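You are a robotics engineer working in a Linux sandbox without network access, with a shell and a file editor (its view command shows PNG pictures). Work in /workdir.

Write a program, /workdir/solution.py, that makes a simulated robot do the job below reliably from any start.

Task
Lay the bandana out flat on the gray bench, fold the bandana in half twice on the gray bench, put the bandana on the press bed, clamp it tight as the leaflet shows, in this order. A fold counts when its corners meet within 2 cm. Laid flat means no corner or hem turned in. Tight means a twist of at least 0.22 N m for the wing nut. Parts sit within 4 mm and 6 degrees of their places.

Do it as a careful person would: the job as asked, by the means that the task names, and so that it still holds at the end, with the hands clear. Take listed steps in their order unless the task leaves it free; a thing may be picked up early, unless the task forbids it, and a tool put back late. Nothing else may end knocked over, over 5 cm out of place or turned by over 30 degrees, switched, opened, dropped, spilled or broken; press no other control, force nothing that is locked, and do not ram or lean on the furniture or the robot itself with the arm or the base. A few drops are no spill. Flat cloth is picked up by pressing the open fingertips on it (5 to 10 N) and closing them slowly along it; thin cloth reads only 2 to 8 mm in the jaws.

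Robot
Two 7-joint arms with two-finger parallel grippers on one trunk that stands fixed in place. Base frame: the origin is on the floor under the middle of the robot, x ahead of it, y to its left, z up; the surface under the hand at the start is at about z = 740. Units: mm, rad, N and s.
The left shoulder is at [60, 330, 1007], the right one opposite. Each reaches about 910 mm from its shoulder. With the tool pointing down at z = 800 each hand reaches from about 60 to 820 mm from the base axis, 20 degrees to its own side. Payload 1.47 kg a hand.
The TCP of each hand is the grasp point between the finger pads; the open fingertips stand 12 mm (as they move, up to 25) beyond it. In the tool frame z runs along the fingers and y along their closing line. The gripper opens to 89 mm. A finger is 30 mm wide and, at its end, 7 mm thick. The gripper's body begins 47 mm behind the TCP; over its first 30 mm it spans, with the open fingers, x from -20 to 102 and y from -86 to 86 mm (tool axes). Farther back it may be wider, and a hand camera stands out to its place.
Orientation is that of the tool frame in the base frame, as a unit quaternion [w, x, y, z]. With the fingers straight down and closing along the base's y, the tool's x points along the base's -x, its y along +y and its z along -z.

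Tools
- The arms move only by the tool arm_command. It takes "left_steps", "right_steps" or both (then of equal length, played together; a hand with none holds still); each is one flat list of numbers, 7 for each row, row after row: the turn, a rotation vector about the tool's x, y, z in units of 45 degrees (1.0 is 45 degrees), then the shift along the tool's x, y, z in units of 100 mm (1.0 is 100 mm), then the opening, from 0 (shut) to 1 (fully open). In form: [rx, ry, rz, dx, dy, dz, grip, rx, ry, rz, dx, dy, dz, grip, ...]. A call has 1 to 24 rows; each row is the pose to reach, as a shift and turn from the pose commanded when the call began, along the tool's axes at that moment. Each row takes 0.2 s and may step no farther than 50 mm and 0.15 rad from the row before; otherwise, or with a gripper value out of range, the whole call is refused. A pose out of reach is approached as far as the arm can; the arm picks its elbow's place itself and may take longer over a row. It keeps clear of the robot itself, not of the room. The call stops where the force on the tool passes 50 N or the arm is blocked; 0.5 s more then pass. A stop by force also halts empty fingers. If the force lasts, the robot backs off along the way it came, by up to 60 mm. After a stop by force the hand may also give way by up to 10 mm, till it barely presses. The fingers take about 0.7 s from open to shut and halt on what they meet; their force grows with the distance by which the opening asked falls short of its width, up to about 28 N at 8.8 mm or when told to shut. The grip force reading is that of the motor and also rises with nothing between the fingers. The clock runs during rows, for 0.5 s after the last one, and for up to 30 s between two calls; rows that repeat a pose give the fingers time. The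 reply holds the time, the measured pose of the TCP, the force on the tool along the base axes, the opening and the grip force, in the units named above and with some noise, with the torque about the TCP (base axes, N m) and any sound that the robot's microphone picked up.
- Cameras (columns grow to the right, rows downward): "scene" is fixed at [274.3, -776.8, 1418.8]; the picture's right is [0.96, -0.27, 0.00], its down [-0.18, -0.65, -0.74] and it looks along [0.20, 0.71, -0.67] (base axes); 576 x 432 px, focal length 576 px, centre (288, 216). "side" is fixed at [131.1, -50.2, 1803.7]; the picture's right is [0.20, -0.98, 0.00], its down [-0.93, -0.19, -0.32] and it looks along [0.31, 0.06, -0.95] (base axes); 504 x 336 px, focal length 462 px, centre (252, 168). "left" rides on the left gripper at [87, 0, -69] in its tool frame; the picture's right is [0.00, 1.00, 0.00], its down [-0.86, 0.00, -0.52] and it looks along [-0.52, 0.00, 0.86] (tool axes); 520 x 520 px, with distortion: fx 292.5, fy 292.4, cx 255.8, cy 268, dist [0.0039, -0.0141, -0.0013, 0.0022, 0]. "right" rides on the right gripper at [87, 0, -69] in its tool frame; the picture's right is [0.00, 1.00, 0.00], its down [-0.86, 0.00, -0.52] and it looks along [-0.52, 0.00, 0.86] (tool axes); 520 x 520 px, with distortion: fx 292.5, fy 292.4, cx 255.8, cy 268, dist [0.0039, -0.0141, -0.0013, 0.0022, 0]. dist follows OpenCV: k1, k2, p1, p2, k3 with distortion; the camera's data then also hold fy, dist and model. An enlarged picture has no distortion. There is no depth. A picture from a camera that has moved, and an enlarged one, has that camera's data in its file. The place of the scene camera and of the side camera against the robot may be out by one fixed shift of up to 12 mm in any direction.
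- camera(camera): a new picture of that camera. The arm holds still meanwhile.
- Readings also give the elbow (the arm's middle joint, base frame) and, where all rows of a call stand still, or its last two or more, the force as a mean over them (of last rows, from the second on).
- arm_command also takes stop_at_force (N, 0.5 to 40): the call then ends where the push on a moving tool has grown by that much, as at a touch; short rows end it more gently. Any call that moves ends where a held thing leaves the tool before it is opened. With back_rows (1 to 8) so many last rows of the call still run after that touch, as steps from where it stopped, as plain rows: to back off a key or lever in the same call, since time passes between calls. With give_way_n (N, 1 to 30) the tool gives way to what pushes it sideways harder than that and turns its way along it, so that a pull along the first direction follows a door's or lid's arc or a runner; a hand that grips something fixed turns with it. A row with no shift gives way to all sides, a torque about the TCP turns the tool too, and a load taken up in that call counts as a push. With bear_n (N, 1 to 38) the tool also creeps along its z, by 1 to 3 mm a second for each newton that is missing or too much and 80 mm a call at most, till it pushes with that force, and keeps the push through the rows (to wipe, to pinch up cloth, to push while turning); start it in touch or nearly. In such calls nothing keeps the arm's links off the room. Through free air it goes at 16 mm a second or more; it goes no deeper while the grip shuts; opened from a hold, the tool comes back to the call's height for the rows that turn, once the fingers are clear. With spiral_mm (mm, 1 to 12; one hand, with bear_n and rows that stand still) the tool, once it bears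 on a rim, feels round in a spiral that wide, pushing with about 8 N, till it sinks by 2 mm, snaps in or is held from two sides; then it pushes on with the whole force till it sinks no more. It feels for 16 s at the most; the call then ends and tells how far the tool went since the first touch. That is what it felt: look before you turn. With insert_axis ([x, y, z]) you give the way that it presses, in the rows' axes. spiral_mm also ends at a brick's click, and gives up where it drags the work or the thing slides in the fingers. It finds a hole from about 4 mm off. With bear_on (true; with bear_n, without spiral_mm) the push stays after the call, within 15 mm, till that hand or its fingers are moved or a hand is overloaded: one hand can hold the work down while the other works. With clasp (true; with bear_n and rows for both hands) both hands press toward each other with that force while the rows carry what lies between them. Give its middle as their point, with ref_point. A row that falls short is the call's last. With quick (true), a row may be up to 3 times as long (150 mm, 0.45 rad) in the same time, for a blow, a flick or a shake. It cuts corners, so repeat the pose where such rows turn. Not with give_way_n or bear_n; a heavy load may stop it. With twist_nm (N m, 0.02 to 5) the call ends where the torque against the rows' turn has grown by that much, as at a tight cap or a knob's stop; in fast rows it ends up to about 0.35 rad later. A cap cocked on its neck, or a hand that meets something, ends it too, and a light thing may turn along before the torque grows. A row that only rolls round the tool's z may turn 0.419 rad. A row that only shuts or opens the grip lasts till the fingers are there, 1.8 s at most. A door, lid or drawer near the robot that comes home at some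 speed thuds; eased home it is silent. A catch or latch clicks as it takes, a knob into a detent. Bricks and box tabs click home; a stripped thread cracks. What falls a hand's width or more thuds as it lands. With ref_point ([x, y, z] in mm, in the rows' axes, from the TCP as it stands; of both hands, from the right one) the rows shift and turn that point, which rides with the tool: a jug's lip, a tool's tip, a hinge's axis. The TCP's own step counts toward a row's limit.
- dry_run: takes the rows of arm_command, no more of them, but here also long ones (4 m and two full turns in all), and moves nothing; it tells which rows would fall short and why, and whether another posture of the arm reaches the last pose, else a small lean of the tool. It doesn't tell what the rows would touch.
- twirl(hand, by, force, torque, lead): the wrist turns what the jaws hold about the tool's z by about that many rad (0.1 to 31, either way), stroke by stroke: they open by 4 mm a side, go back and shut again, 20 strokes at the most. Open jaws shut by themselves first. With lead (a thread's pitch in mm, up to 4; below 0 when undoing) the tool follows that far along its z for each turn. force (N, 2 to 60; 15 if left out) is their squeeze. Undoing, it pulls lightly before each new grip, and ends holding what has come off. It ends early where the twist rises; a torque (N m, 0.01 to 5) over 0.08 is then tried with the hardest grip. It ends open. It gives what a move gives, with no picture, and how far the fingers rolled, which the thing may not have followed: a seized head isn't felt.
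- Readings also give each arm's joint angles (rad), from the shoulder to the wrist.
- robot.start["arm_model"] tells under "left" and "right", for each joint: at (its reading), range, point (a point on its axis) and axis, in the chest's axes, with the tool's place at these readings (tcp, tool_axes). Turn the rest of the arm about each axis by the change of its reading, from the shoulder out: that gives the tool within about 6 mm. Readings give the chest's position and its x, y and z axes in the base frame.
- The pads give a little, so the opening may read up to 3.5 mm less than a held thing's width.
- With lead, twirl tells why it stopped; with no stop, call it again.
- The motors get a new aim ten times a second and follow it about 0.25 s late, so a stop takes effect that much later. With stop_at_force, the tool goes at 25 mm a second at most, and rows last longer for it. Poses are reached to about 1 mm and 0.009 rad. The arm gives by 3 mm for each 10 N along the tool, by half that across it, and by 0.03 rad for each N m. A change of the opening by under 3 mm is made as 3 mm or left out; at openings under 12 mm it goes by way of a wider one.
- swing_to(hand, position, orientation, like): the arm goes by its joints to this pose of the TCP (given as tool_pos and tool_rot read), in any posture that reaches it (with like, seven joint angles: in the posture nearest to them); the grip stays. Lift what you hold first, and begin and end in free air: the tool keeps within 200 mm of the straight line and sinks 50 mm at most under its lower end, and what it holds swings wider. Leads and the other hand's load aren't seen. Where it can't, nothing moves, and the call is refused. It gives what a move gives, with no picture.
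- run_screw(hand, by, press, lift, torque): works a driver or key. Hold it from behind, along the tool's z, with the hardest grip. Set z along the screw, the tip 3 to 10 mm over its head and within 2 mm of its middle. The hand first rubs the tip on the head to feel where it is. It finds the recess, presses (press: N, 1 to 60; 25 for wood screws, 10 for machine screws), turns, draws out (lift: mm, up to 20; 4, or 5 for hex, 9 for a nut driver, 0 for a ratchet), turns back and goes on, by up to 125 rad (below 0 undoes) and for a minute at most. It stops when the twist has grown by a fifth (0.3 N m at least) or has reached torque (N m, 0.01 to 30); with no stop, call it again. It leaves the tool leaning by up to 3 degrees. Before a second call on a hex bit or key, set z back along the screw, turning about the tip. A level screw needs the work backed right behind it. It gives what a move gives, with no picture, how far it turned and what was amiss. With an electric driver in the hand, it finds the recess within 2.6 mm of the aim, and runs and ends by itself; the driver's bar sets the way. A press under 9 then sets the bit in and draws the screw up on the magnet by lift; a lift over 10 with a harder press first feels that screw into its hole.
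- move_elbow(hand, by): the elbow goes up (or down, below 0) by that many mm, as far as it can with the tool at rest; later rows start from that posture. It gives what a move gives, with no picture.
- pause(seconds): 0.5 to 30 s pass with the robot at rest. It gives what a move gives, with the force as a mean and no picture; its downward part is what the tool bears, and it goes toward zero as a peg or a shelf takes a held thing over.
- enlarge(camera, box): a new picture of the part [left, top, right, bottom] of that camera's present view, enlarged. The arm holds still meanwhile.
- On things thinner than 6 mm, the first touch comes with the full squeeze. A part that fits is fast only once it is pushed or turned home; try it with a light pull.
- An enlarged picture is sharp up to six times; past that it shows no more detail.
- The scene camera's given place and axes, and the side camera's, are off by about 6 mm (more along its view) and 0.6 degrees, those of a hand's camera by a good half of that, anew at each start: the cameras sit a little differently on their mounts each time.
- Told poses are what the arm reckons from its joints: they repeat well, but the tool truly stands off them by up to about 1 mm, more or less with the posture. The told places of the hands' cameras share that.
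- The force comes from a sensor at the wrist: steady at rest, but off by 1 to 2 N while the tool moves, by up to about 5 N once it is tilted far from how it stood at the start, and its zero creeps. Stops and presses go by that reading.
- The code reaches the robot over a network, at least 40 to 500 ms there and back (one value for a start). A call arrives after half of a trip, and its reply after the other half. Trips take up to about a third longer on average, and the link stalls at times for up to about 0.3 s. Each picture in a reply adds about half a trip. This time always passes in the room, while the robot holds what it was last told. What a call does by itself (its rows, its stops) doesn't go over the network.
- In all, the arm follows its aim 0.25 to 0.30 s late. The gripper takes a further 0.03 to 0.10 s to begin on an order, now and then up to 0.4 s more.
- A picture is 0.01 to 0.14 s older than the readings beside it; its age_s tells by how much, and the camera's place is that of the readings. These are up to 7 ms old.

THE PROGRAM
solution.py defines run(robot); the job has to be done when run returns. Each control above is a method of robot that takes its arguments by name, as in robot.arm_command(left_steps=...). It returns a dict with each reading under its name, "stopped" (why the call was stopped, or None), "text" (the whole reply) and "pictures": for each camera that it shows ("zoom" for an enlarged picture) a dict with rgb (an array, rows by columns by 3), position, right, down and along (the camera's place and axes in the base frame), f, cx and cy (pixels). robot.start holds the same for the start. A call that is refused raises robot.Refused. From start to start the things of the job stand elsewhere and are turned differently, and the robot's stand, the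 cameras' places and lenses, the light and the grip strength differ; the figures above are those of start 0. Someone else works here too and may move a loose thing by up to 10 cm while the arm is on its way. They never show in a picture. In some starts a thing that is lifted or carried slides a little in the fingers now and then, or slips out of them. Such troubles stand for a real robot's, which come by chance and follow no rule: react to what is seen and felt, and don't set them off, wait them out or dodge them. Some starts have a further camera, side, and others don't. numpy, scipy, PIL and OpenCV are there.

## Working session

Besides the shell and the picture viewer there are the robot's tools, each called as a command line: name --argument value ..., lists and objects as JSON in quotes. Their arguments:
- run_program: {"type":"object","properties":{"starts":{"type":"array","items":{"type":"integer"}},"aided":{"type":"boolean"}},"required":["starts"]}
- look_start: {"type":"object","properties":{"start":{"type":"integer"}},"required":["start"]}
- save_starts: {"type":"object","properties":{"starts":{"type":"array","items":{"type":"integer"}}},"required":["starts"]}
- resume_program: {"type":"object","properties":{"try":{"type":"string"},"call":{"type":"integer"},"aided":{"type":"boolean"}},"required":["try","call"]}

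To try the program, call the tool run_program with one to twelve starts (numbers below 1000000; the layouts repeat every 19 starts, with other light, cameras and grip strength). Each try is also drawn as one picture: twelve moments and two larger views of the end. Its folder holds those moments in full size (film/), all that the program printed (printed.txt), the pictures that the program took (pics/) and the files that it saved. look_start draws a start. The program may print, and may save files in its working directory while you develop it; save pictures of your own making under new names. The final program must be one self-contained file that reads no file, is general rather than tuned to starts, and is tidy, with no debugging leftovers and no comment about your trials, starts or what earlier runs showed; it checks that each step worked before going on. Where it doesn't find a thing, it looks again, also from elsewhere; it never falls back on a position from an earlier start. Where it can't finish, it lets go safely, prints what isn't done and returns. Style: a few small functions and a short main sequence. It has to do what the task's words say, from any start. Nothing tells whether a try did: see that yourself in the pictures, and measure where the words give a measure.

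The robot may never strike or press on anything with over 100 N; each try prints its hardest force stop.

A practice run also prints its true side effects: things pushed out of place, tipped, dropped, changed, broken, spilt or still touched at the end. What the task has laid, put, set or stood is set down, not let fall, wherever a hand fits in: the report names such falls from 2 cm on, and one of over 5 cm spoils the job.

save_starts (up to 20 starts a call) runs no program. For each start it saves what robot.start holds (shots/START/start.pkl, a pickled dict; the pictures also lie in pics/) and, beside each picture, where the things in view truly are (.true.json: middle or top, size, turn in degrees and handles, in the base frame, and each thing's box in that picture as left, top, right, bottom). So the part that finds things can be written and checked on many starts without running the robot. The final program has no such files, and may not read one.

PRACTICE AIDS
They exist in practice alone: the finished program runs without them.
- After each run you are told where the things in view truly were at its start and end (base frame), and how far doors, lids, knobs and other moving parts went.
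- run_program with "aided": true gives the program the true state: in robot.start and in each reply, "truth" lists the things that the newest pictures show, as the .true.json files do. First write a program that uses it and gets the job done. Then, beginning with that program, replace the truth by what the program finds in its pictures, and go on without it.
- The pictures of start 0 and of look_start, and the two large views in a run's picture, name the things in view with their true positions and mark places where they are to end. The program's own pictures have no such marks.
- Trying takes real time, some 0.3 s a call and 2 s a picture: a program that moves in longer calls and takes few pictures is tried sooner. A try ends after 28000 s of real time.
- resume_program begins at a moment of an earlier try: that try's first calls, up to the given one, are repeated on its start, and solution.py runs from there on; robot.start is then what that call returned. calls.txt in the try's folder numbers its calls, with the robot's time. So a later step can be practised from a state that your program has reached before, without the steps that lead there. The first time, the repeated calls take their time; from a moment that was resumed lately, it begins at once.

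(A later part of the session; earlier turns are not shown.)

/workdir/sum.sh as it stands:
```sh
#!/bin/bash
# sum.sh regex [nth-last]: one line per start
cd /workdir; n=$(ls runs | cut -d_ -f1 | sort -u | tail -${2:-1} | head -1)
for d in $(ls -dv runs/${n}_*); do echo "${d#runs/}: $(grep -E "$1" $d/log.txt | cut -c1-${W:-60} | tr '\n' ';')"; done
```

run_program --starts '[0,6,12,3,9,15,1]' --aided true

```text
start 0: the program ran to its end; ended at 583 s after 234 calls; force stops 0; side effects: none; picture: runs/030_start0/film.png
truly, at the start (base frame, mm): bandana middle [508.0, 29.0, 767.0], its own corners [[420.0, 99.0, 741.0], [506.0, 31.0, 741.0], [565.0, -64.0, 741.0], [513.0, 75.0, 779.0]], 17% lying open; gray bench top [618.0, -10.0, 740.0], turned -90.0 degrees; press bed top [433.0, -335.0, 756.0], turned -90.0 degrees; diamond resist plate middle [438.0, 283.0, 770.0], turned -85.0 degrees; pressure puck middle [319.0, 211.0, 757.0], turned -85.0 degrees; clamp bar middle [425.0, 417.0, 762.0], turned -85.0 degrees; stop collar middle [347.0, 345.0, 757.0], turned -85.0 degrees; steel washer middle [528.0, 230.0, 757.0], turned -85.0 degrees; stop collar middle [516.0, 360.0, 757.0], turned -85.0 degrees; steel washer middle [587.0, 236.0, 757.0], turned -85.0 degrees; wing nut middle [244.0, 289.0, 748.0], turned 0.0 degrees; wing nut middle [663.0, 260.0, 748.0], turned 60.0 degrees; press parts board middle [434.0, 317.0, 750.0], turned -85.0 degrees; shibori press middle [433.0, -335.0, 782.0], turned -90.0 degrees; press leaflet middle [770.0, -76.0, 873.0], turned -75.0 degrees
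truly, at the end (base frame, mm): bandana middle [412.0, -635.0, 764.0], its own corners [[317.0, -541.0, 741.0], [418.0, -633.0, 756.0], [479.0, -667.0, 741.0], [427.0, -608.0, 790.0]], 19% lying open; gray bench top [618.0, -10.0, 740.0], turned -90.0 degrees; press bed top [416.0, -334.0, 756.0], turned -90.0 degrees; diamond resist plate middle [403.0, -70.0, 754.0], turned -87.0 degrees; pressure puck middle [319.0, 211.0, 757.0], turned -85.0 degrees; clamp bar middle [425.0, 417.0, 762.0], turned -85.0 degrees; stop collar middle [556.0, -335.0, 760.0], turned -86.0 degrees; steel washer middle [528.0, 230.0, 757.0], turned -85.0 degrees; stop collar middle [275.0, -333.0, 760.0], turned -75.0 degrees; steel washer middle [587.0, 236.0, 757.0], turned -85.0 degrees; wing nut middle [244.0, 289.0, 748.0], turned 0.0 degrees; wing nut middle [663.0, 260.0, 748.0], turned 60.0 degrees; press parts board middle [434.0, 317.0, 750.0], turned -85.0 degrees; shibori press middle [416.0, -334.0, 782.0], turned -90.0 degrees; press leaflet middle [770.0, -76.0, 873.0], turned -75.0 degrees
exception, see log

start 6: the program ran to its end; ended at 504 s after 285 calls; force stops 1, the hardest at 50 N; side effects: none; picture: runs/030_start6/film.png
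truly, at the start (base frame, mm): bandana middle [450.0, 114.0, 761.0], its own corners [[373.0, 186.0, 741.0], [436.0, 114.0, 741.0], [547.0, 51.0, 741.0], [422.0, 130.0, 776.0]], 18% lying open; gray bench top [618.0, 90.0, 740.0], turned -90.0 degrees; press bed top [433.0, -235.0, 756.0], turned -90.0 degrees; diamond resist plate middle [417.0, 398.0, 770.0], turned -93.0 degrees; pressure puck middle [290.0, 344.0, 757.0], turned -93.0 degrees; clamp bar middle [424.0, 533.0, 762.0], turned -93.0 degrees; stop collar middle [336.0, 472.0, 757.0], turned -93.0 degrees; steel washer middle [499.0, 334.0, 757.0], turned -93.0 degrees; stop collar middle [505.0, 464.0, 757.0], turned -93.0 degrees; steel washer middle [559.0, 332.0, 757.0], turned -93.0 degrees; wing nut middle [241.0, 370.0, 756.0], turned 150.0 degrees; wing nut middle [649.0, 342.0, 748.0], turned -70.0 degrees; press parts board middle [419.0, 433.0, 750.0], turned -93.0 degrees; shibori press middle [433.0, -235.0, 782.0], turned -90.0 degrees
truly, at the end (base frame, mm): bandana middle [430.0, -529.0, 763.0], its own corners [[356.0, -455.0, 741.0], [450.0, -523.0, 741.0], [525.0, -558.0, 741.0], [405.0, -529.0, 819.0]], 17% lying open; gray bench top [618.0, 90.0, 740.0], turned -90.0 degrees; press bed top [433.0, -235.0, 756.0], turned -90.0 degrees; diamond resist plate middle [417.0, 398.0, 770.0], turned -93.0 degrees; pressure puck middle [290.0, 344.0, 757.0], turned -93.0 degrees; clamp bar middle [424.0, 533.0, 762.0], turned -93.0 degrees; stop collar middle [336.0, 472.0, 757.0], turned -93.0 degrees; steel washer middle [430.0, 28.0, 741.0], turned -81.0 degrees; stop collar middle [505.0, 464.0, 757.0], turned -93.0 degrees; steel washer middle [559.0, 332.0, 757.0], turned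 -96.0 degrees; wing nut middle [243.0, 369.0, 756.0], turned 150.0 degrees; wing nut middle [649.0, 342.0, 748.0], turned -70.0 degrees; shibori press middle [433.0, -235.0, 782.0], turned -90.0 degrees; press leaflet middle [767.0, 12.0, 873.0], turned -104.0 degrees; press parts board middle [419.0, 433.0, 750.0], turned -93.0 degrees

start 12: the program ran to its end; ended at 739 s after 290 calls; force stops 0; side effects: press bed is still touched; picture: runs/030_start12/film.png
truly, at the start (base frame, mm): bandana middle [568.0, 127.0, 766.0], its own corners [[481.0, 193.0, 751.0], [558.0, 133.0, 741.0], [645.0, 76.0, 741.0], [562.0, 153.0, 799.0]], 14% lying open; gray bench top [718.0, 140.0, 740.0], turned -90.0 degrees; press bed top [533.0, -185.0, 756.0], turned -90.0 degrees; diamond resist plate middle [560.0, 468.0, 770.0], turned 89.0 degrees; pressure puck middle [537.0, 344.0, 755.0], turned -99.0 degrees; clamp bar middle [530.0, 580.0, 762.0], turned -96.0 degrees; stop collar middle [438.0, 525.0, 757.0], turned -96.0 degrees; steel washer middle [593.0, 377.0, 757.0], turned -96.0 degrees; stop collar middle [607.0, 506.0, 757.0], turned -96.0 degrees; steel washer middle [652.0, 370.0, 757.0], turned -96.0 degrees; wing nut middle [356.0, 488.0, 756.0], turned 75.0 degrees; wing nut middle [828.0, 383.0, 748.0], turned 114.0 degrees; press parts board middle [519.0, 480.0, 750.0], turned -96.0 degrees; shibori press middle [533.0, -185.0, 782.0], turned -90.0 degrees
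truly, at the end (base frame, mm): bandana middle [514.0, -474.0, 763.0], its own corners [[437.0, -406.0, 748.0], [518.0, -458.0, 741.0], [590.0, -525.0, 741.0], [495.0, -543.0, 791.0]], 16% lying open; gray bench top [718.0, 140.0, 740.0], turned -90.0 degrees; press bed top [529.0, -186.0, 756.0], turned -90.0 degrees; diamond resist plate middle [529.0, -186.0, 777.0], turned 90.0 degrees; pressure puck middle [529.0, -185.0, 784.0], turned -105.0 degrees; clamp bar middle [529.0, -187.0, 802.0], turned -90.0 degrees; stop collar middle [669.0, -188.0, 760.0], turned -100.0 degrees; steel washer middle [389.0, -185.0, 821.0], turned -105.0 degrees; stop collar middle [389.0, -185.0, 760.0], turned -96.0 degrees; steel washer middle [669.0, -187.0, 802.0], turned -120.0 degrees; wing nut middle [357.0, 490.0, 756.0], turned 75.0 degrees; wing nut middle [828.0, 383.0, 748.0], turned 114.0 degrees; shibori press middle [529.0, -186.0, 782.0], turned -90.0 degrees; press parts board middle [519.0, 481.0, 750.0], turned -96.0 degrees; press leaflet middle [865.0, 26.0, 873.0], turned -92.0 degrees
exception, see log

start 3: the program ran to its end; ended at 228 s after 96 calls; force stops 0; side effects: none; picture: runs/030_start3/film.png
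truly, at the start (base frame, mm): bandana middle [487.0, 83.0, 767.0], its own corners [[382.0, 121.0, 741.0], [480.0, 81.0, 741.0], [556.0, 15.0, 741.0], [483.0, 125.0, 792.0]], 16% lying open; gray bench top [668.0, 40.0, 740.0], turned -90.0 degrees; press bed top [483.0, -285.0, 756.0], turned -90.0 degrees; diamond resist plate middle [483.0, 330.0, 770.0], turned -90.0 degrees; pressure puck middle [358.0, 270.0, 757.0], turned -90.0 degrees; clamp bar middle [515.0, 496.0, 757.0], turned 103.0 degrees; stop collar middle [398.0, 400.0, 757.0], turned -90.0 degrees; steel washer middle [568.0, 270.0, 757.0], turned -90.0 degrees; stop collar middle [568.0, 400.0, 757.0], turned -90.0 degrees; steel washer middle [628.0, 270.0, 757.0], turned -90.0 degrees; wing nut middle [308.0, 307.0, 756.0], turned 86.0 degrees; wing nut middle [765.0, 291.0, 748.0], turned 41.0 degrees; shibori press middle [483.0, -285.0, 782.0], turned -90.0 degrees; press parts board middle [483.0, 365.0, 750.0], turned -90.0 degrees; press leaflet middle [792.0, -1.0, 873.0], turned -82.0 degrees
truly, at the end (base frame, mm): bandana middle [470.0, -575.0, 766.0], its own corners [[358.0, -534.0, 741.0], [470.0, -593.0, 741.0], [538.0, -611.0, 741.0], [461.0, -545.0, 815.0]], 13% lying open; gray bench top [668.0, 40.0, 740.0], turned -90.0 degrees; press bed top [349.0, -229.0, 761.0], turned -70.0 degrees; diamond resist plate middle [455.0, -27.0, 754.0], turned -90.0 degrees; pressure puck middle [358.0, 270.0, 757.0], turned -90.0 degrees; clamp bar middle [515.0, 496.0, 757.0], turned 103.0 degrees; stop collar middle [479.0, -181.0, 775.0], turned -130.0 degrees; steel washer middle [568.0, 270.0, 757.0], turned -90.0 degrees; stop collar middle [216.0, -276.0, 755.0], turned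 -70.0 degrees; steel washer middle [628.0, 270.0, 757.0], turned -90.0 degrees; wing nut middle [308.0, 309.0, 756.0], turned 86.0 degrees; wing nut middle [765.0, 291.0, 748.0], turned 41.0 degrees; press parts board middle [483.0, 365.0, 750.0], turned -90.0 degrees; shibori press middle [347.0, -229.0, 787.0], turned -70.0 degrees; press leaflet middle [792.0, -1.0, 873.0], turned -82.0 degrees
exception, see log

start 9: the program ran to its end; ended at 208 s after 100 calls; force stops 1, the hardest at 50 N; side effects: press board is still touched; picture: runs/030_start9/film.png
truly, at the start (base frame, mm): bandana middle [384.0, 149.0, 761.0], its own corners [[270.0, 156.0, 751.0], [372.0, 153.0, 741.0], [500.0, 115.0, 741.0], [340.0, 163.0, 778.0]], 18% lying open; gray bench top [618.0, 140.0, 740.0], turned -90.0 degrees; press bed top [433.0, -185.0, 756.0], turned -90.0 degrees; diamond resist plate middle [412.0, 426.0, 770.0], turned -87.0 degrees; pressure puck middle [291.0, 359.0, 757.0], turned -87.0 degrees; clamp bar middle [390.0, 595.0, 756.0], turned 87.0 degrees; stop collar middle [324.0, 491.0, 757.0], turned -87.0 degrees; steel washer middle [500.0, 371.0, 757.0], turned -87.0 degrees; stop collar middle [493.0, 501.0, 757.0], turned -87.0 degrees; steel washer middle [560.0, 374.0, 757.0], turned -87.0 degrees; wing nut middle [242.0, 457.0, 756.0], turned 141.0 degrees; wing nut middle [643.0, 405.0, 748.0], turned -73.0 degrees; press parts board middle [410.0, 461.0, 750.0], turned -87.0 degrees; shibori press middle [433.0, -185.0, 782.0], turned -90.0 degrees; press leaflet middle [762.0, 137.0, 873.0], turned -92.0 degrees
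truly, at the end (base frame, mm): bandana middle [419.0, -473.0, 760.0], its own corners [[312.0, -437.0, 741.0], [418.0, -512.0, 741.0], [510.0, -505.0, 741.0], [356.0, -506.0, 756.0]], 18% lying open; gray bench top [618.0, 140.0, 740.0], turned -90.0 degrees; press bed top [433.0, -185.0, 756.0], turned -90.0 degrees; diamond resist plate middle [412.0, 426.0, 770.0], turned -87.0 degrees; pressure puck middle [291.0, 359.0, 757.0], turned -87.0 degrees; clamp bar middle [390.0, 595.0, 756.0], turned 87.0 degrees; stop collar middle [324.0, 491.0, 757.0], turned -87.0 degrees; steel washer middle [410.0, 82.0, 752.0], turned -89.0 degrees; stop collar middle [493.0, 501.0, 757.0], turned -87.0 degrees; steel washer middle [560.0, 374.0, 757.0], turned -87.0 degrees; wing nut middle [244.0, 456.0, 756.0], turned 141.0 degrees; wing nut middle [643.0, 405.0, 748.0], turned -73.0 degrees; press parts board middle [410.0, 461.0, 750.0], turned -87.0 degrees; press leaflet middle [762.0, 137.0, 873.0], turned -92.0 degrees
exception, see log

start 15: the program ran to its end; ended at 547 s after 287 calls; force stops 0; side effects: none; picture: runs/030_start15/film.png
truly, at the start (base frame, mm): bandana middle [527.0, 12.0, 760.0], its own corners [[418.0, 37.0, 750.0], [521.0, 19.0, 741.0], [641.0, 3.0, 741.0], [478.0, 21.0, 770.0]], 18% lying open; gray bench top [668.0, 40.0, 740.0], turned -90.0 degrees; press bed top [483.0, -285.0, 756.0], turned -90.0 degrees; diamond resist plate middle [474.0, 325.0, 770.0], turned -88.0 degrees; pressure puck middle [351.0, 262.0, 757.0], turned -88.0 degrees; clamp bar middle [471.0, 460.0, 762.0], turned -88.0 degrees; stop collar middle [387.0, 393.0, 757.0], turned -88.0 degrees; steel washer middle [561.0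, 268.0, 757.0], turned -88.0 degrees; stop collar middle [557.0, 398.0, 757.0], turned -88.0 degrees; steel washer middle [621.0, 269.0, 757.0], turned -88.0 degrees; wing nut middle [296.0, 329.0, 756.0], turned -3.0 degrees; wing nut middle [694.0, 398.0, 748.0], turned 102.0 degrees; shibori press middle [483.0, -285.0, 782.0], turned -90.0 degrees; press leaflet middle [843.0, -49.0, 873.0], turned -81.0 degrees; press parts board middle [473.0, 360.0, 750.0], turned -88.0 degrees
truly, at the end (base frame, mm): bandana middle [462.0, -564.0, 762.0], its own corners [[372.0, -503.0, 741.0], [478.0, -546.0, 741.0], [561.0, -572.0, 741.0], [418.0, -537.0, 788.0]], 16% lying open; gray bench top [668.0, 40.0, 740.0], turned -90.0 degrees; press bed top [483.0, -285.0, 756.0], turned -90.0 degrees; diamond resist plate middle [474.0, 325.0, 770.0], turned -88.0 degrees; pressure puck middle [351.0, 262.0, 757.0], turned -88.0 degrees; clamp bar middle [471.0, 460.0, 762.0], turned -89.0 degrees; stop collar middle [387.0, 393.0, 757.0], turned -88.0 degrees; steel washer middle [558.0, 274.0, 757.0], turned -91.0 degrees; stop collar middle [557.0, 398.0, 757.0], turned -88.0 degrees; steel washer middle [482.0, -26.0, 741.0], turned -33.0 degrees; wing nut middle [298.0, 329.0, 756.0], turned -3.0 degrees; wing nut middle [694.0, 398.0, 748.0], turned 102.0 degrees; shibori press middle [483.0, -285.0, 782.0], turned -90.0 degrees; press leaflet middle [843.0, -49.0, 873.0], turned -81.0 degrees; press parts board middle [473.0, 360.0, 750.0], turned -88.0 degrees

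start 1: the program ran to its end; ended at 206 s after 102 calls; force stops 1, the hardest at 50 N; side effects: press board is still touched; picture: runs/030_start1/film.png
truly, at the start (base frame, mm): bandana middle [399.0, 95.0, 760.0], its own corners [[308.0, 144.0, 742.0], [394.0, 98.0, 741.0], [501.0, 36.0, 741.0], [353.0, 109.0, 770.0]], 18% lying open; gray bench top [618.0, 90.0, 740.0], turned -90.0 degrees; press bed top [433.0, -235.0, 756.0], turned -90.0 degrees; diamond resist plate middle [433.0, 380.0, 770.0], turned -90.0 degrees; pressure puck middle [308.0, 320.0, 757.0], turned -90.0 degrees; clamp bar middle [433.0, 515.0, 762.0], turned -90.0 degrees; stop collar middle [348.0, 450.0, 757.0], turned -90.0 degrees; steel washer middle [518.0, 320.0, 757.0], turned -90.0 degrees; stop collar middle [518.0, 450.0, 757.0], turned -90.0 degrees; steel washer middle [578.0, 320.0, 757.0], turned -90.0 degrees; wing nut middle [255.0, 393.0, 756.0], turned 98.0 degrees; wing nut middle [672.0, 339.0, 748.0], turned 33.0 degrees; press parts board middle [433.0, 415.0, 750.0], turned -90.0 degrees; shibori press middle [433.0, -235.0, 782.0], turned -90.0 degrees; press leaflet middle [747.0, 51.0, 873.0], turned -89.0 degrees
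truly, at the end (base frame, mm): bandana middle [428.0, -532.0, 762.0], its own corners [[333.0, -477.0, 767.0], [420.0, -557.0, 741.0], [506.0, -558.0, 741.0], [403.0, -518.0, 785.0]], 17% lying open; gray bench top [618.0, 90.0, 740.0], turned -90.0 degrees; press bed top [433.0, -235.0, 756.0], turned -90.0 degrees; diamond resist plate middle [433.0, 380.0, 770.0], turned -90.0 degrees; pressure puck middle [308.0, 320.0, 757.0], turned -90.0 degrees; clamp bar middle [433.0, 515.0, 762.0], turned -90.0 degrees; stop collar middle [348.0, 450.0, 757.0], turned -90.0 degrees; steel washer middle [410.0, 24.0, 752.0], turned -90.0 degrees; stop collar middle [518.0, 450.0, 757.0], turned -90.0 degrees; steel washer middle [578.0, 320.0, 757.0], turned -88.0 degrees; wing nut middle [256.0, 391.0, 756.0], turned 98.0 degrees; wing nut middle [672.0, 339.0, 748.0], turned 33.0 degrees; press parts board middle [433.0, 415.0, 750.0], turned -90.0 degrees; press leaflet middle [747.0, 51.0, 873.0], turned -89.0 degrees
exception, see log
```

```bash
cd /workdir && W=200 ./sum.sh 'WASHER|Trace|Error' | tr ';' '\n'
```

```text
030_start0: Traceback (most recent call last):

030_start1: WASHER r -90 0 OK touch 740.0 739.9 shut 740.1 F 5.6 w 23.8 -> 23.8 2.0 [-0.2 -0. ] [0.1, -0.16] [0.14, -0.04]
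WASHER r -90 -20 OK touch 759.6 759.5 shut 759.1 F 5.8 w 23.8 -> 23.8 23.8 [-34.1  11.2] [0.21, -0.08] [0.07, 0.01]
Traceback (most recent call last):

030_start3: Traceback (most recent call last):
Traceback (most recent call last):

030_start6: WASHER r -90 0 OK touch 739.7 739.6 shut 740.0 F 7.9 w 23.4 -> 23.4 0.0 [0.1 0.1] [0.23, -0.04] [0.12, -0.11]
WASHER r -90 -20 OK touch 744.7 744.6 shut 745.2 F 6.5 w 22.8 -> 22.8 0.0 [-19.8  -0. ] [0.03, -0.13] [0.11, -0.11]
WASHER r -90 -5 -- touch 741.0 740.9 shut 742.4 F 7.8 w 0.0 -> 0.0 0.0 [-5.  0.] [-0.01, -0.15] [0.03, -0.13]
WASHER r -90 -10 -- touch 742.1 742.0 shut 744.6 F 0.8 w 19.6 -> 0.0 0.0 [-10.    0.1] [0.15, -0.12] [0.01, -0.05]
WASHER r -135 0 -- touch 739.9 739.7 shut 741.1 F 6.8 w 0.0 -> 0.0 0.0 [-0.1  0.1] [0.04, -0.16] [0.03, 0.01]
WASHER r -135 -20 -- touch 744.5 744.4 shut 746.0 F 1.3 w 0.0 -> 0.0 0.0 [-20.3  -0.2] [0.11, -0.15] [0.03, -0.01]
WASHER r -135 -5 -- touch 741.0 740.9 shut 742.4 F 1.4 w 0.0 -> 0.0 0.0 [-5. -0.] [-0.03, -0.17] [-0.02, -0.01]
WASHER r -135 -10 -- touch 742.0 741.9 shut 743.6 F 6.5 w 0.0 -> 0.0 0.0 [-10.3   0. ] [-0.0, -0.13] [0.04, -0.06]
WASHER r -180 0 -- touch 739.6 739.5 shut 741.0 F 6.7 w 0.0 -> 0.0 0.0 [ 0. -0.] [-0.15, -0.03] [-0.02, -0.03]
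WASHER r -180 -20 -- touch 744.8 744.6 shut 746.1 F 7.7 w 0.0 -> 0.0 0.0 [-19.8   0. ] [-0.05, -0.13] [-0.05, -0.02]
WASHER r -180 -5 -- touch 740.8 740.6 shut 742.2 F 6.2 w 0.0 -> 0.0 0.0 [-4.8 -0.1] [-0.15, -0.17] [-0.07, -0.03]
WASHER r -180 -10 -- touch 742.2 742.1 shut 743.5 F 5.0 w 0.0 -> 0.0 0.0 [-9.9 -0.1] [-0.13, -0.11] [-0.02, -0.04]
WASHER l 180 0 -- touch 740.2 740.0 shut 741.8 F 8.0 w 0.0 -> 0.0 0.0 [-0.3  0.2] [0.04, -0.11] [-0.06, -0.04]
WASHER l 180 -20 -- touch 745.2 745.0 shut 746.6 F 8.6 w 20.6 -> 0.0 0.0 [-19.8  -0.1] [-0.01, -0.08] [0.09, -0.08]
WASHER l 180 -5 -- touch 741.4 741.3 shut 743.1 F 7.4 w 2.1 -> 0.0 0.0 [-5.3  0.1] [0.02, -0.13] [0.04, -0.08]
WASHER l 180 -10 -- touch 742.9 742.8 shut 743.9 F 7.0 w 0.0 -> 0.0 0.0 [-9.9  0.2] [-0.02, -0.1] [-0.0, -0.07]
WASHER l 225 0 -- touch 740.0 739.8 shut 741.8 F 3.5 w 0.7 -> 0.0 0.0 [-0.  0.] [0.08, -0.09] [-0.02, -0.04]
WASHER l 225 -20 -- touch 745.5 745.2 shut 746.4 F 5.9 w 0.0 -> 0.0 0.0 [-19.8  -0.1] [0.06, -0.07] [-0.04, -0.04]
WASHER l 225 -5 -- touch 741.4 741.1 shut 742.9 F 6.3 w 0.0 -> 0.0 0.0 [-4.9 -0.2] [0.03, -0.14] [-0.04, -0.12]
WASHER l 225 -10 -- touch 742.7 742.5 shut 744.1 F 6.5 w 0.0 -> 0.0 0.0 [-9.9  0. ] [0.06, -0.12] [-0.03, -0.11]
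WASHER l 270 0 -- touch 740.3 740.2 shut 741.5 F 6.7 w 0.0 -> 0.0 0.0 [ 0.1 -0. ] [0.05, 0.02] [0.04, -0.03]
WASHER l 270 -20 -- touch 745.2 745.0 shut 746.8 F 7.4 w 0.0 -> 0.0 0.0 [-19.9   0.1] [0.1, -0.06] [-0.02, -0.07]
WASHER l 270 -5 -- touch 741.4 741.2 shut 743.1 F 6.7 w 0.0 -> 0.3 0.3 [-4.5  0.3] [0.06, -0.09] [0.02, -0.15]
WASHER l 270 -10 -- touch 742.8 742.7 shut 743.9 F 6.3 w 0.0 -> 0.0 0.0 [-9.8  0.1] [0.02, -0.09] [0.04, -0.09]

030_start9: WASHER r -90 0 -- touch 739.7 739.6 shut 741.4 F 8.8 w 0.0 -> 0.0 0.0 [ 0.  -0.2] [0.05, -0.04] [0.04, -0.03]
WASHER r -90 -20 -- touch 745.0 745.0 shut 746.1 F 6.0 w 0.0 -> 0.0 0.0 [-20.2   0.1] [0.05, -0.13] [0.06, -0.04]
WASHER r -90 -5 -- touch 741.2 741.1 shut 741.0 F 6.1 w 2.1 -> 2.1 2.1 [-4.9 -0.1] [-0.05, -0.15] [-0.02, -0.08]
Traceback (most recent call last):

030_start12: Traceback (most recent call last):
Traceback (most recent call last):

030_start15: WASHER r -90 0 OK touch 740.0 739.8 shut 740.1 F 6.6 w 23.7 -> 23.7 23.7 [ 0.1 -0.1] [-0.07, -0.06] [0.05, -0.1]
WASHER r -90 -20 -- touch 745.1 744.8 shut 745.9 F 6.8 w 0.0 -> 0.0 0.0 [-20.    0.1] [-0.06, -0.18] [-0.11, -0.15]
WASHER r -90 -5 -- touch 741.2 741.0 shut 742.3 F 7.1 w 0.0 -> 0.0 0.0 [-5.  -0.1] [0.06, -0.21] [-0.04, -0.17]
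WASHER r -90 -10 -- touch 742.3 742.2 shut 743.4 F 6.9 w 0.0 -> 0.0 0.0 [-9.8  0.2] [0.05, -0.19] [-0.03, -0.14]
WASHER r -135 0 -- touch 739.7 739.6 shut 741.1 F 7.2 w 0.0 -> 0.0 0.0 [ 0.1 -0.1] [-0.08, -0.02] [-0.04, -0.03]
WASHER r -135 -20 OK touch 745.0 745.0 shut 745.4 F 6.1 w 22.4 -> 22.4 0.0 [-20.1  -0. ] [-0.09, -0.1] [-0.13, -0.08]
WASHER r -135 -5 -- touch 741.0 740.9 shut 742.5 F 6.3 w 0.0 -> 0.4 0.4 [-5.2 -0.1] [-0.08, -0.16] [-0.08, -0.08]
WASHER r -135 -10 -- touch 742.5 742.4 shut 742.9 F 8.1 w 22.8 -> 0.0 0.0 [-10.1  -0.1] [-0.08, -0.19] [-0.02, -0.15]
WASHER r -180 0 -- touch 739.9 739.7 shut 740.3 F 5.9 w 23.7 -> 2.0 2.0 [-0.1  0. ] [-0.08, -0.06] [-0.06, -0.05]
WASHER r -180 -20 -- touch 744.9 744.7 shut 746.4 F 7.1 w 0.0 -> 0.0 0.0 [-20.3  -0.1] [-0.19, -0.1] [-0.07, -0.01]
WASHER r -180 -5 -- touch 741.2 741.0 shut 742.4 F 6.5 w 0.0 -> 0.0 0.0 [-5.  -0.2] [-0.09, -0.15] [-0.09, -0.06]
WASHER r -180 -10 -- touch 742.3 742.2 shut 743.6 F 6.9 w 0.0 -> 0.0 0.0 [-9.9 -0.1] [-0.08, -0.12] [-0.03, -0.05]
WASHER l 180 0 -- touch 740.0 739.9 shut 740.4 F 5.6 w 23.7 -> 0.0 0.0 [-0.   0.1] [0.02, -0.08] [-0.03, -0.08]
WASHER l 180 -20 -- touch 745.3 745.1 shut 746.7 F -0.6 w 0.0 -> 0.0 0.0 [-19.9   0.2] [0.08, -0.09] [-0.03, 0.07]
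WASHER l 180 -5 -- touch 741.3 740.9 shut 742.7 F 1.4 w 0.0 -> 0.0 0.0 [-4.8  0.2] [0.01, -0.15] [-0.04, -0.04]
WASHER l 180 -10 -- touch 742.5 742.4 shut 743.9 F 7.3 w 0.0 -> 0.0 0.0 [-9.8 -0.1] [0.01, -0.11] [0.01, -0.09]
WASHER l 225 0 -- touch 739.9 739.8 shut 741.3 F 5.6 w 0.0 -> 0.0 0.0 [0.  0.1] [0.14, -0.03] [0.04, -0.07]
WASHER l 225 -20 -- touch 745.1 745.2 shut 746.4 F 6.3 w 0.0 -> 0.0 0.0 [-20.    0.4] [0.04, -0.06] [-0.17, -0.05]
WASHER l 225 -5 -- touch 741.2 741.0 shut 742.7 F 5.9 w 0.0 -> 0.0 0.0 [-4.7  0.1] [0.09, -0.06] [0.02, -0.14]
WASHER l 225 -10 OK touch 742.6 742.4 shut 743.0 F 7.6 w 22.4 -> 22.4 22.4 [-9.8  0. ] [0.19, -0.05] [0.07, -0.09]
WASHER l 270 0 OK touch 740.2 740.0 shut 740.5 F 7.9 w 23.7 -> 23.7 23.7 [-0.1  0. ] [0.1, -0.13] [0.09, -0.01]
WASHER l 270 -20 -- touch 745.1 745.0 shut 746.4 F 7.4 w 0.0 -> 0.0 0.0 [-19.9   0. ] [0.06, -0.05] [0.03, -0.1]
WASHER l 270 -5 -- touch 741.2 741.1 shut 742.4 F 6.8 w 0.0 -> 0.0 0.0 [-4.9 -0.1] [0.04, -0.06] [0.06, -0.1]
WASHER l 270 -10 -- touch 742.7 742.5 shut 744.0 F 6.4 w 0.0 -> 0.0 0.0 [-9.9 -0.1] [0.03, -0.08] [0.09, -0.12]
```

```bash
cd /workdir && grep -v ' pic ' runs/030_start3/log.txt | tail -62 | cut -c1-250
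```

```text
SEAT collar 756.0 757.5 [-0.1 -0.3  0.7] [-0. -0.  0.] 21.9
73 arm_c 179.1 342s  r[343.0, -285.4, 822.3] F[-0.3, 0.3, 0.2] T0.0 w33.7 q[ 0.3 -1.6] 
74 arm_c 182.0 345s  l[413.5, 400.3, 983.3] F[0.8, 0.5, 0.0] T-0.02 w40.0 q[-0.3 -0.1] r[442.3, -434.9, 924.8] F[0.0, 0.0, 0.2] T-0.01 w39.6 q[ 0.  -1.8] 
TILE collar [  0. 685.] 0.93 [402.4 399.9] 0
CHECK 0.91
77 arm_c 185.3 350s  l[314.9, 399.6, 849.0] F[0.4, 0.4, 0.3] T0.0 w40.0 q[-0.3 -0.1] 
CLOSER left collar 0.91 [399.2 401.2] off 3.4 0 0 1.04
79 arm_c 187.8 354s  l[399.4, 401.8, 802.6] F[0.6, 0.3, 0.1] T-0.01 w34.0 q[-0.4 -0.2] 
80 arm_c 191.3 361s {'stop_at_force': 3.0} l[399.3, 401.2, 773.1] F[0.3, 0.2, -0.3] T-0.01 w34.0 q[-0.4 -0.2] stopped in row 14 (left hand): the force on the tool changed by as much as was asked; the commanded pose now lies on the row's line, as far 
81 arm_c 193.6 364s  l[398.9, 401.1, 779.3] F[0.3, 0.0, -0.2] T-0.01 w21.9 q[-0.4 -0.2] 
PICK left collar floor 748.6 [399.1 401.2 754.3 180.    0.    0.    0. ] 21.9 [ 0.3  0.  -0.2]
82 arm_c 195.0 367s  l[399.1, 401.1, 815.1] F[0.3, -0.1, -0.3] T-0.01 w21.9 q[-0.4 -0.1] 
83 arm_c 199.1 375s  l[352.8, -104.5, 776.7] F[0.2, -0.3, -0.1] T0.0 w21.9 q[0.2 1.1] 
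84 arm_c 201.1 381s {'stop_at_force': 3.0} l[353.1, -105.0, 765.6] F[0.8, 0.0, 0.3] T-0.01 w21.9 q[0.2 1.1] stopped in row 7 (left hand): the force on the tool changed by as much as was asked; the commanded pose now lies on the row's line, as far alo
85 arm_c 203.4 385s  l[353.1, -104.1, 805.7] F[0.3, 0.4, -0.2] T-0.01 w33.7 q[0.2 1.1] 
86 arm_c 209.1 391s  l[443.3, 366.1, 924.6] F[0.3, 0.2, -0.2] T-0.01 w39.6 q[-0.3 -0. ] r[352.4, -191.3, 924.7] F[0.2, -0.2, -0.1] T-0.01 w39.6 q[ 0.4 -1.3] 
87 arm_c 210.4 393s  l[443.3, 366.1, 924.5] F[0.3, 0.3, -0.3] T-0.01 w39.6 q[-0.3 -0. ] r[353.0, -191.8, 836.9] F[0.3, -0.1, 0.5] T0.0 w39.6 q[ 0.4 -1.3] 
CLOSER right collar 0.91 [ 351.3 -105.8] off 2.1 0 0 1.04
89 arm_c 213.0 397s  r[351.4, -105.9, 774.3] F[0.1, 0.0, 0.3] T-0.01 w31.6 q[ 0.6 -0.8] 
90 arm_c 214.9 399s {'stop_at_force': 3.0} r[351.7, -105.4, 765.2] F[-0.1, -0.6, 1.5] T0.0 w31.6 q[ 0.6 -0.8] stopped in row 6 (right hand): the force on the tool changed by as much as was asked; the commanded pose now lies on the row's line, as far 
91 arm_c 217.4 402s  r[351.0, -105.8, 765.6] F[0.0, -0.3, 0.5] T0.0 w21.9 q[ 0.6 -0.8] 
PICK right collar floor 740.5 [ 351.2 -105.8  740.6  -90.     0.     0.     0. ] 21.9 [ 0.  -0.3  0.5]
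92 arm_c 218.8 403s  r[350.8, -105.8, 801.8] F[0.0, 0.1, 0.2] T-0.01 w21.9 q[ 0.6 -0.9] 
93 arm_c 222.1 407s  r[623.0, -286.7, 852.3] F[0.2, -0.1, -0.1] T-0.01 w21.9 q[ 0.2 -1.4] 
ABOVE [ 622.8 -285.5] [ 622.8 -285.8  827.3  -90.    -0.     0.     0. ] 21.9
94 arm_c 224.2 410s {'stop_at_force': 5} r[623.0, -285.7, 845.6] F[2.0, -0.1, 0.3] T-0.02 w7.7 q[ 0.2 -1.4] stopped in row 8 (right hand): the held thing left the tool; the commanded pose is now the measured one
ON [ 623.  -285.6  820.6  -90.    -0.2    0.     0. ] [ 2.  -0.1  0.3] [ 0.  0. -0.]
95 arm_c 225.4 412s {'stop_at_force': 6} r[623.0, -285.7, 845.6] F[0.3, -0.4, 0.4] T0.01 w7.7 q[ 0.2 -1.4] stopped in row 3 (right hand): the force on the tool changed by as much as was asked; the commanded pose now lies on the row's line, as far alo
SEAT collar 756.0 820.5 [ 0.3 -0.4  0.4] [0.1 0.  0. ] 7.7
RECOVER the collar is not in the hand right [ 623.  -285.7  820.6  -90.    -0.1   -0.1    0. ] 7.7
96 arm_c 228.3 420s  r[458.3, -87.3, 860.3] F[0.2, -0.4, 0.0] T-0.01 w0.0 q[ 0.5 -1. ] stopped in row 11 (right hand): the held thing left the tool; the commanded pose is now the measured one
Traceback (most recent call last):
  File "solution.py", line 921, in handle
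    return mount(part)
  File "solution.py", line 953, in mount
    shop.check_hold('right', kind)
    ~~~~~~~~~~~~~~~^^^^^^^^^^^^^^^
  File "solution.py", line 860, in check_hold
    raise Trouble('the %s is not in the hand' % kind)
<run_path>.Trouble: the collar is not in the hand

During handling of the above exception, another exception occurred:

Traceback (most recent call last):
  File "solution.py", line 1047, in run
    try: job(Spy(robot))
         ~~~^^^^^^^^^^^^
  File "solution.py", line 1102, in job
    for stud in studs: shop.handle('collar', [0, 685], slip_on(shop, 'collar', stud, -90, STUD_TOP, BED), press + [-130, 180])
                       ~~~~~~~~~~~^^^^^^^^^^^^^^^^^^^^^^^^^^^^^^^^^^^^^^^^^^^^^^^^^^^^^^^^^^^^^^^^^^^^^^^^^^^^^^^^^^^^^^^^^^^^
  File "solution.py", line 923, in handle
    hint = self.recover(trouble)
  File "solution.py", line 904, in recover
    self.carry(h, self.spot, arms.at[h][3])
    ~~~~~~~~~~^^^^^^^^^^^^^^^^^^^^^^^^^^^^^
  File "solution.py", line 873, in carry
    self.hop(h, pose(place, BENCH + self.under + 12, np.clip(yaw, low + 10, high - 10), 0), over_press * (STUD_TOP + self.under + 10))
    ~~~~~~~~^^^^^^^^^^^^^^^^^^^^^^^^^^^^^^^^^^^^^^^^^^^^^^^^^^^^^^^^^^^^^^^^^^^^^^^^^^^^^^^^^^^^^^^^^^^^^^^^^^^^^^^^^^^^^^^^^^^^^^^^^^
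  File "solution.py", line 737, in hop
    raise Trouble('a hand was stopped on its way')
<run_path>.Trouble: a hand was stopped on its way
```

View /workdir/runs/030_start3/film.png

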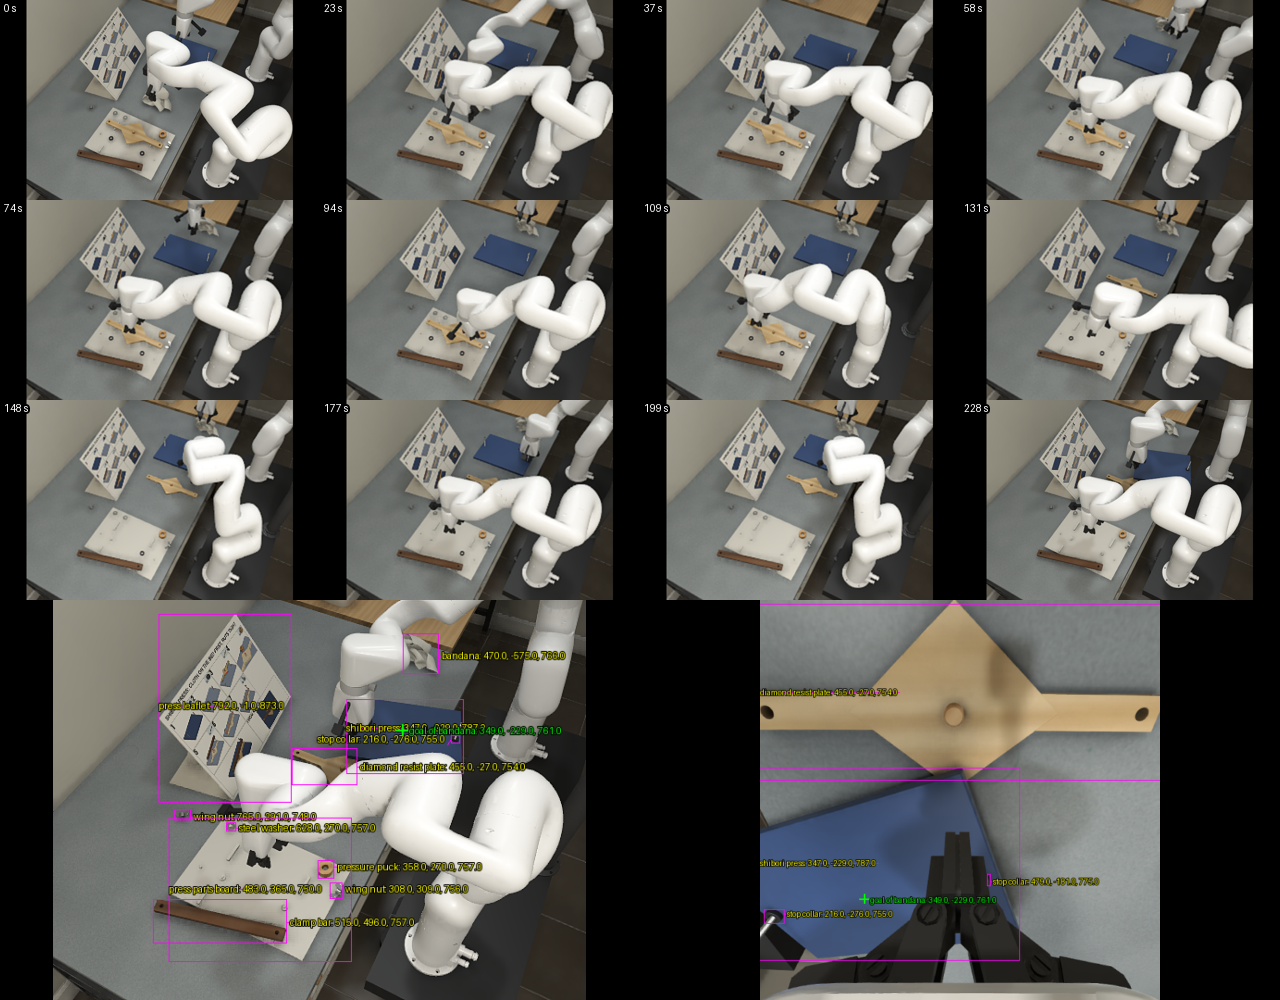

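```bash
cd /workdir && grep -E '^[A-Z]|rror' runs/030_start0/log.txt | grep -v -E '^(TILE|CHECK)' | cut -c1-200 | head -70
```

```text
CLOSER right stud 0.85 [ 294. -330.] off 3.5 0 0 0.96
CLOSER right stud 0.71 [ 291.  -338.8] off 8.3 0 0 0.96
CALIBRATED right [ 292.5 -334.4] [4.4 1.5 0. ]
CLOSER right stud 0.88 [ 572.5 -334.3] off 4.3 0 0 0.96
CLOSER right stud 0.74 [ 572.5 -334. ] off 4.0 0 0 0.96
CALIBRATED right [ 572.5 -334.2] [4.3 1.5 0. ]
CLOSER left collar 0.90 [346.3 344.7] off 5.1 0 0 1.04
CLOSER left collar 0.89 [349.1 345. ] off 2.9 0 0 1.04
CLOSER left collar 0.89 [346.3 344.5] off 0.2 0 0 1.04
CALIBRATED left [347.7 344.8] [0.2 1.4 0. ]
CLOSER left hole 0.98 [299.  270.6] off 6.7 0 0 1.0
CLOSER left hole 0.96 [578.3 294.9] off 2.0 0 0 1.04
PICK left plate floor 768.6 [438.7 282.7 769.6 185.   -0.1   0.    0. ] 14.0 [0.3 0.4 0.3]
CLOSER left collar 0.87 [517.7 360. ] off 1.5 0 0 1.0
PICK left collar floor 748.6 [517.8 360.  754.8 179.9  -0.    0.    0. ] 22.0 [0.5 0.4 0.2]
RECOVER a hand was stopped on its way left [335.5   3.9 789.9 179.8   0.   -0.3   0. ] 0.0
CLOSER left collar 0.94 [309.2  78.8] off 3.2 0 0 1.04
PICK left collar floor 740.7 [309.3  78.7 741.1 135.   -0.    0.    0. ] 22.0 [0.2 0.4 0.3]
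CLOSER right collar 0.91 [ 299.3 -148.8] off 2.0 0 0 1.04
PICK right collar floor 740.0 [ 299.2 -149.   739.9  -90.     0.     0.     0. ] 21.6 [ 0.5  0.  -0.3]
ABOVE [ 292.5 -334.4] [ 292.6 -334.3  827.5  -90.     0.     0.     0. ] 21.6
RIM 823.2300998886242 [ 0.2  0.  -0.2]
SPIRAL 757.3301499032785 [0.3 0.1 0.1]
ON [ 289.8 -332.2  757.2  -89.7    0.1   -0.1    0. ] [0.3 0.1 0.1] [0. 0. 0.]
SEAT collar 756.0 757.7 [-0.5 -0.5  1.6] [0. 0. 0.] 21.6
CLOSER left collar 0.89 [347.8 345. ] off 5.2 0 0 1.04
PICK left collar floor 748.7 [347.6 345.  754.3 165.    0.1  -0.    0. ] 21.6 [0.3 0.2 0.1]
CLOSER right collar 0.91 [ 300.2 -149.7] off 0.9 0 0 1.04
PICK right collar floor 740.0 [ 300.  -149.7  740.4  -90.1   -0.     0.     0. ] 22.0 [ 0.1 -0.2  0. ]
ABOVE [ 572.5 -334.2] [ 572.6 -334.   827.4  -90.     0.    -0.     0. ] 22.0
RIM 824.7000500155549 [ 0.2 -0.2  0. ]
SPIRAL 756.7000500155549 [ 0.6 -0.1  0.1]
ON [ 570.3 -334.7  757.1  -90.2    0.1    0.1    0. ] [ 0.6 -0.1  0.1] [0.  0.1 0. ]
SEAT collar 756.0 756.7 [ 0.4 -0.3 -0.1] [ 0.   0.1 -0. ] 22.0
CLOSER right hole 0.94 [259.5 -69.3] off 1.5 0 0 1.0
CLOSER right hole 0.94 [539.3 -70. ] off 1.3 0 0 1.04
PICK right plate floor 751.5 [ 399.5  -69.6  753.2 -180.1   -0.    -0.     0. ] 14.0 [ 0.4 -0.1 -0.3]
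ABOVE [ 432.5 -334.3] [ 432.5 -334.5  844.  -180.    -0.    -0.     0. ] 14.0
RIM 822.4300499999499 [ 0.8 -0.2 -0.4]
SPIRAL 792.8424112752479 [ 0.4 -0.3 -0.1]
ON [ 439.9 -332.7  808.5 -180.6   -9.1    0.3    0. ] [ 0.4 -0.3 -0.1] [ 0.1 -0.   0. ]
SEAT plate 762.0 792.8 [-0.1 -0.2 -0.5] [ 0.  -0.1 -0. ] 14.0
RECOVER the plate does not go on right [ 440.  -332.7  808.5 -180.6   -9.1    0.3    0. ] 14.0
CLOSER right hole 0.92 [263.8 -92.2] off 21.9 0 0 1.0
CLOSER right hole 0.94 [264.  -93.5] off 1.3 0 0 1.0
CLOSER right hole 0.94 [540.  -48.8] off 21.7 0 0 1.04
CLOSER right hole 0.94 [540.  -47.5] off 1.3 0 0 1.04
PICK right plate floor 751.6 [ 402.   -70.5  753.4 -170.7    0.     0.     0. ] 14.0 [ 0.8 -0.5 -0.5]
ABOVE [ 432.5 -334.3] [ 432.6 -334.4  843.7 -179.9    0.1    0.1    0. ] 14.0
RIM 822.1504999945 [ 1.4 -0.2 -0.2]
SPIRAL 792.8627664913467 [ 0.5 -0.2 -1. ]
ON [ 438.8 -334.7  808.6 -179.8   -9.1    0.5    0. ] [ 0.5 -0.2 -1. ] [0.1 0.  0. ]
SEAT plate 762.0 793.0 [-0.6 -0.5 -0.3] [ 0.1 -0.1  0. ] 14.0
RECOVER the plate does not go on right [ 439.1 -334.9  808.7 -179.8   -9.2    0.5    0. ] 14.0
CLOSER right hole 0.92 [263.  -90.2] off 19.8 0 0 1.0
CLOSER right hole 0.94 [263.2 -91. ] off 0.8 0 0 1.0
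CLOSER right hole 0.94 [540.2 -50.7] off 19.8 0 0 1.04
CLOSER right hole 0.94 [540.  -49.5] off 1.2 0 0 1.04
PICK right plate floor 751.5 [ 401.6  -70.3  753.3 -171.6    0.     0.     0. ] 14.0 [ 0.5 -0.3 -0.9]
ABOVE [ 432.5 -334.3] [ 432.3 -334.6  843.2 -180.     0.1    0.1    0. ] 14.0
ON [ 432.8 -334.8  837.6 -180.1    0.1    0.1    0. ] [ 1.4  0.  -0.9] [0.  0.1 0. ]
SEAT plate 762.0 794.3 [-0.8 -0.5  0.2] [ 0.1 -0.2 -0. ] 14.0
RECOVER the plate does not go on right [ 433.6 -334.4  810.  -180.    -0.8    0.     0. ] 14.0
CLOSER right hole 0.93 [261.  -92.5] off 22.0 0 0 1.0
CLOSER right hole 0.93 [260.8 -93.5] off 1.0 0 0 1.0
CLOSER right hole 0.93 [537.  -47.3] off 23.4 0 0 1.04
CLOSER right hole 0.95 [536.8 -45.7] off 1.7 0 0 1.04
PICK right plate floor 751.9 [ 398.8  -69.7  753.3 -170.3    0.1   -0.     0. ] 14.0 [ 1.2 -0.2 -0.9]
ABOVE [ 432.5 -334.3] [ 432.6 -334.5  843.4 -179.9    0.     0.     0. ] 14.0
ON [ 432.7 -334.6  833.6 -179.9   -0.     0.1    0. ] [ 1.1 -0.3 -1.7] [0.  0.1 0. ]
```

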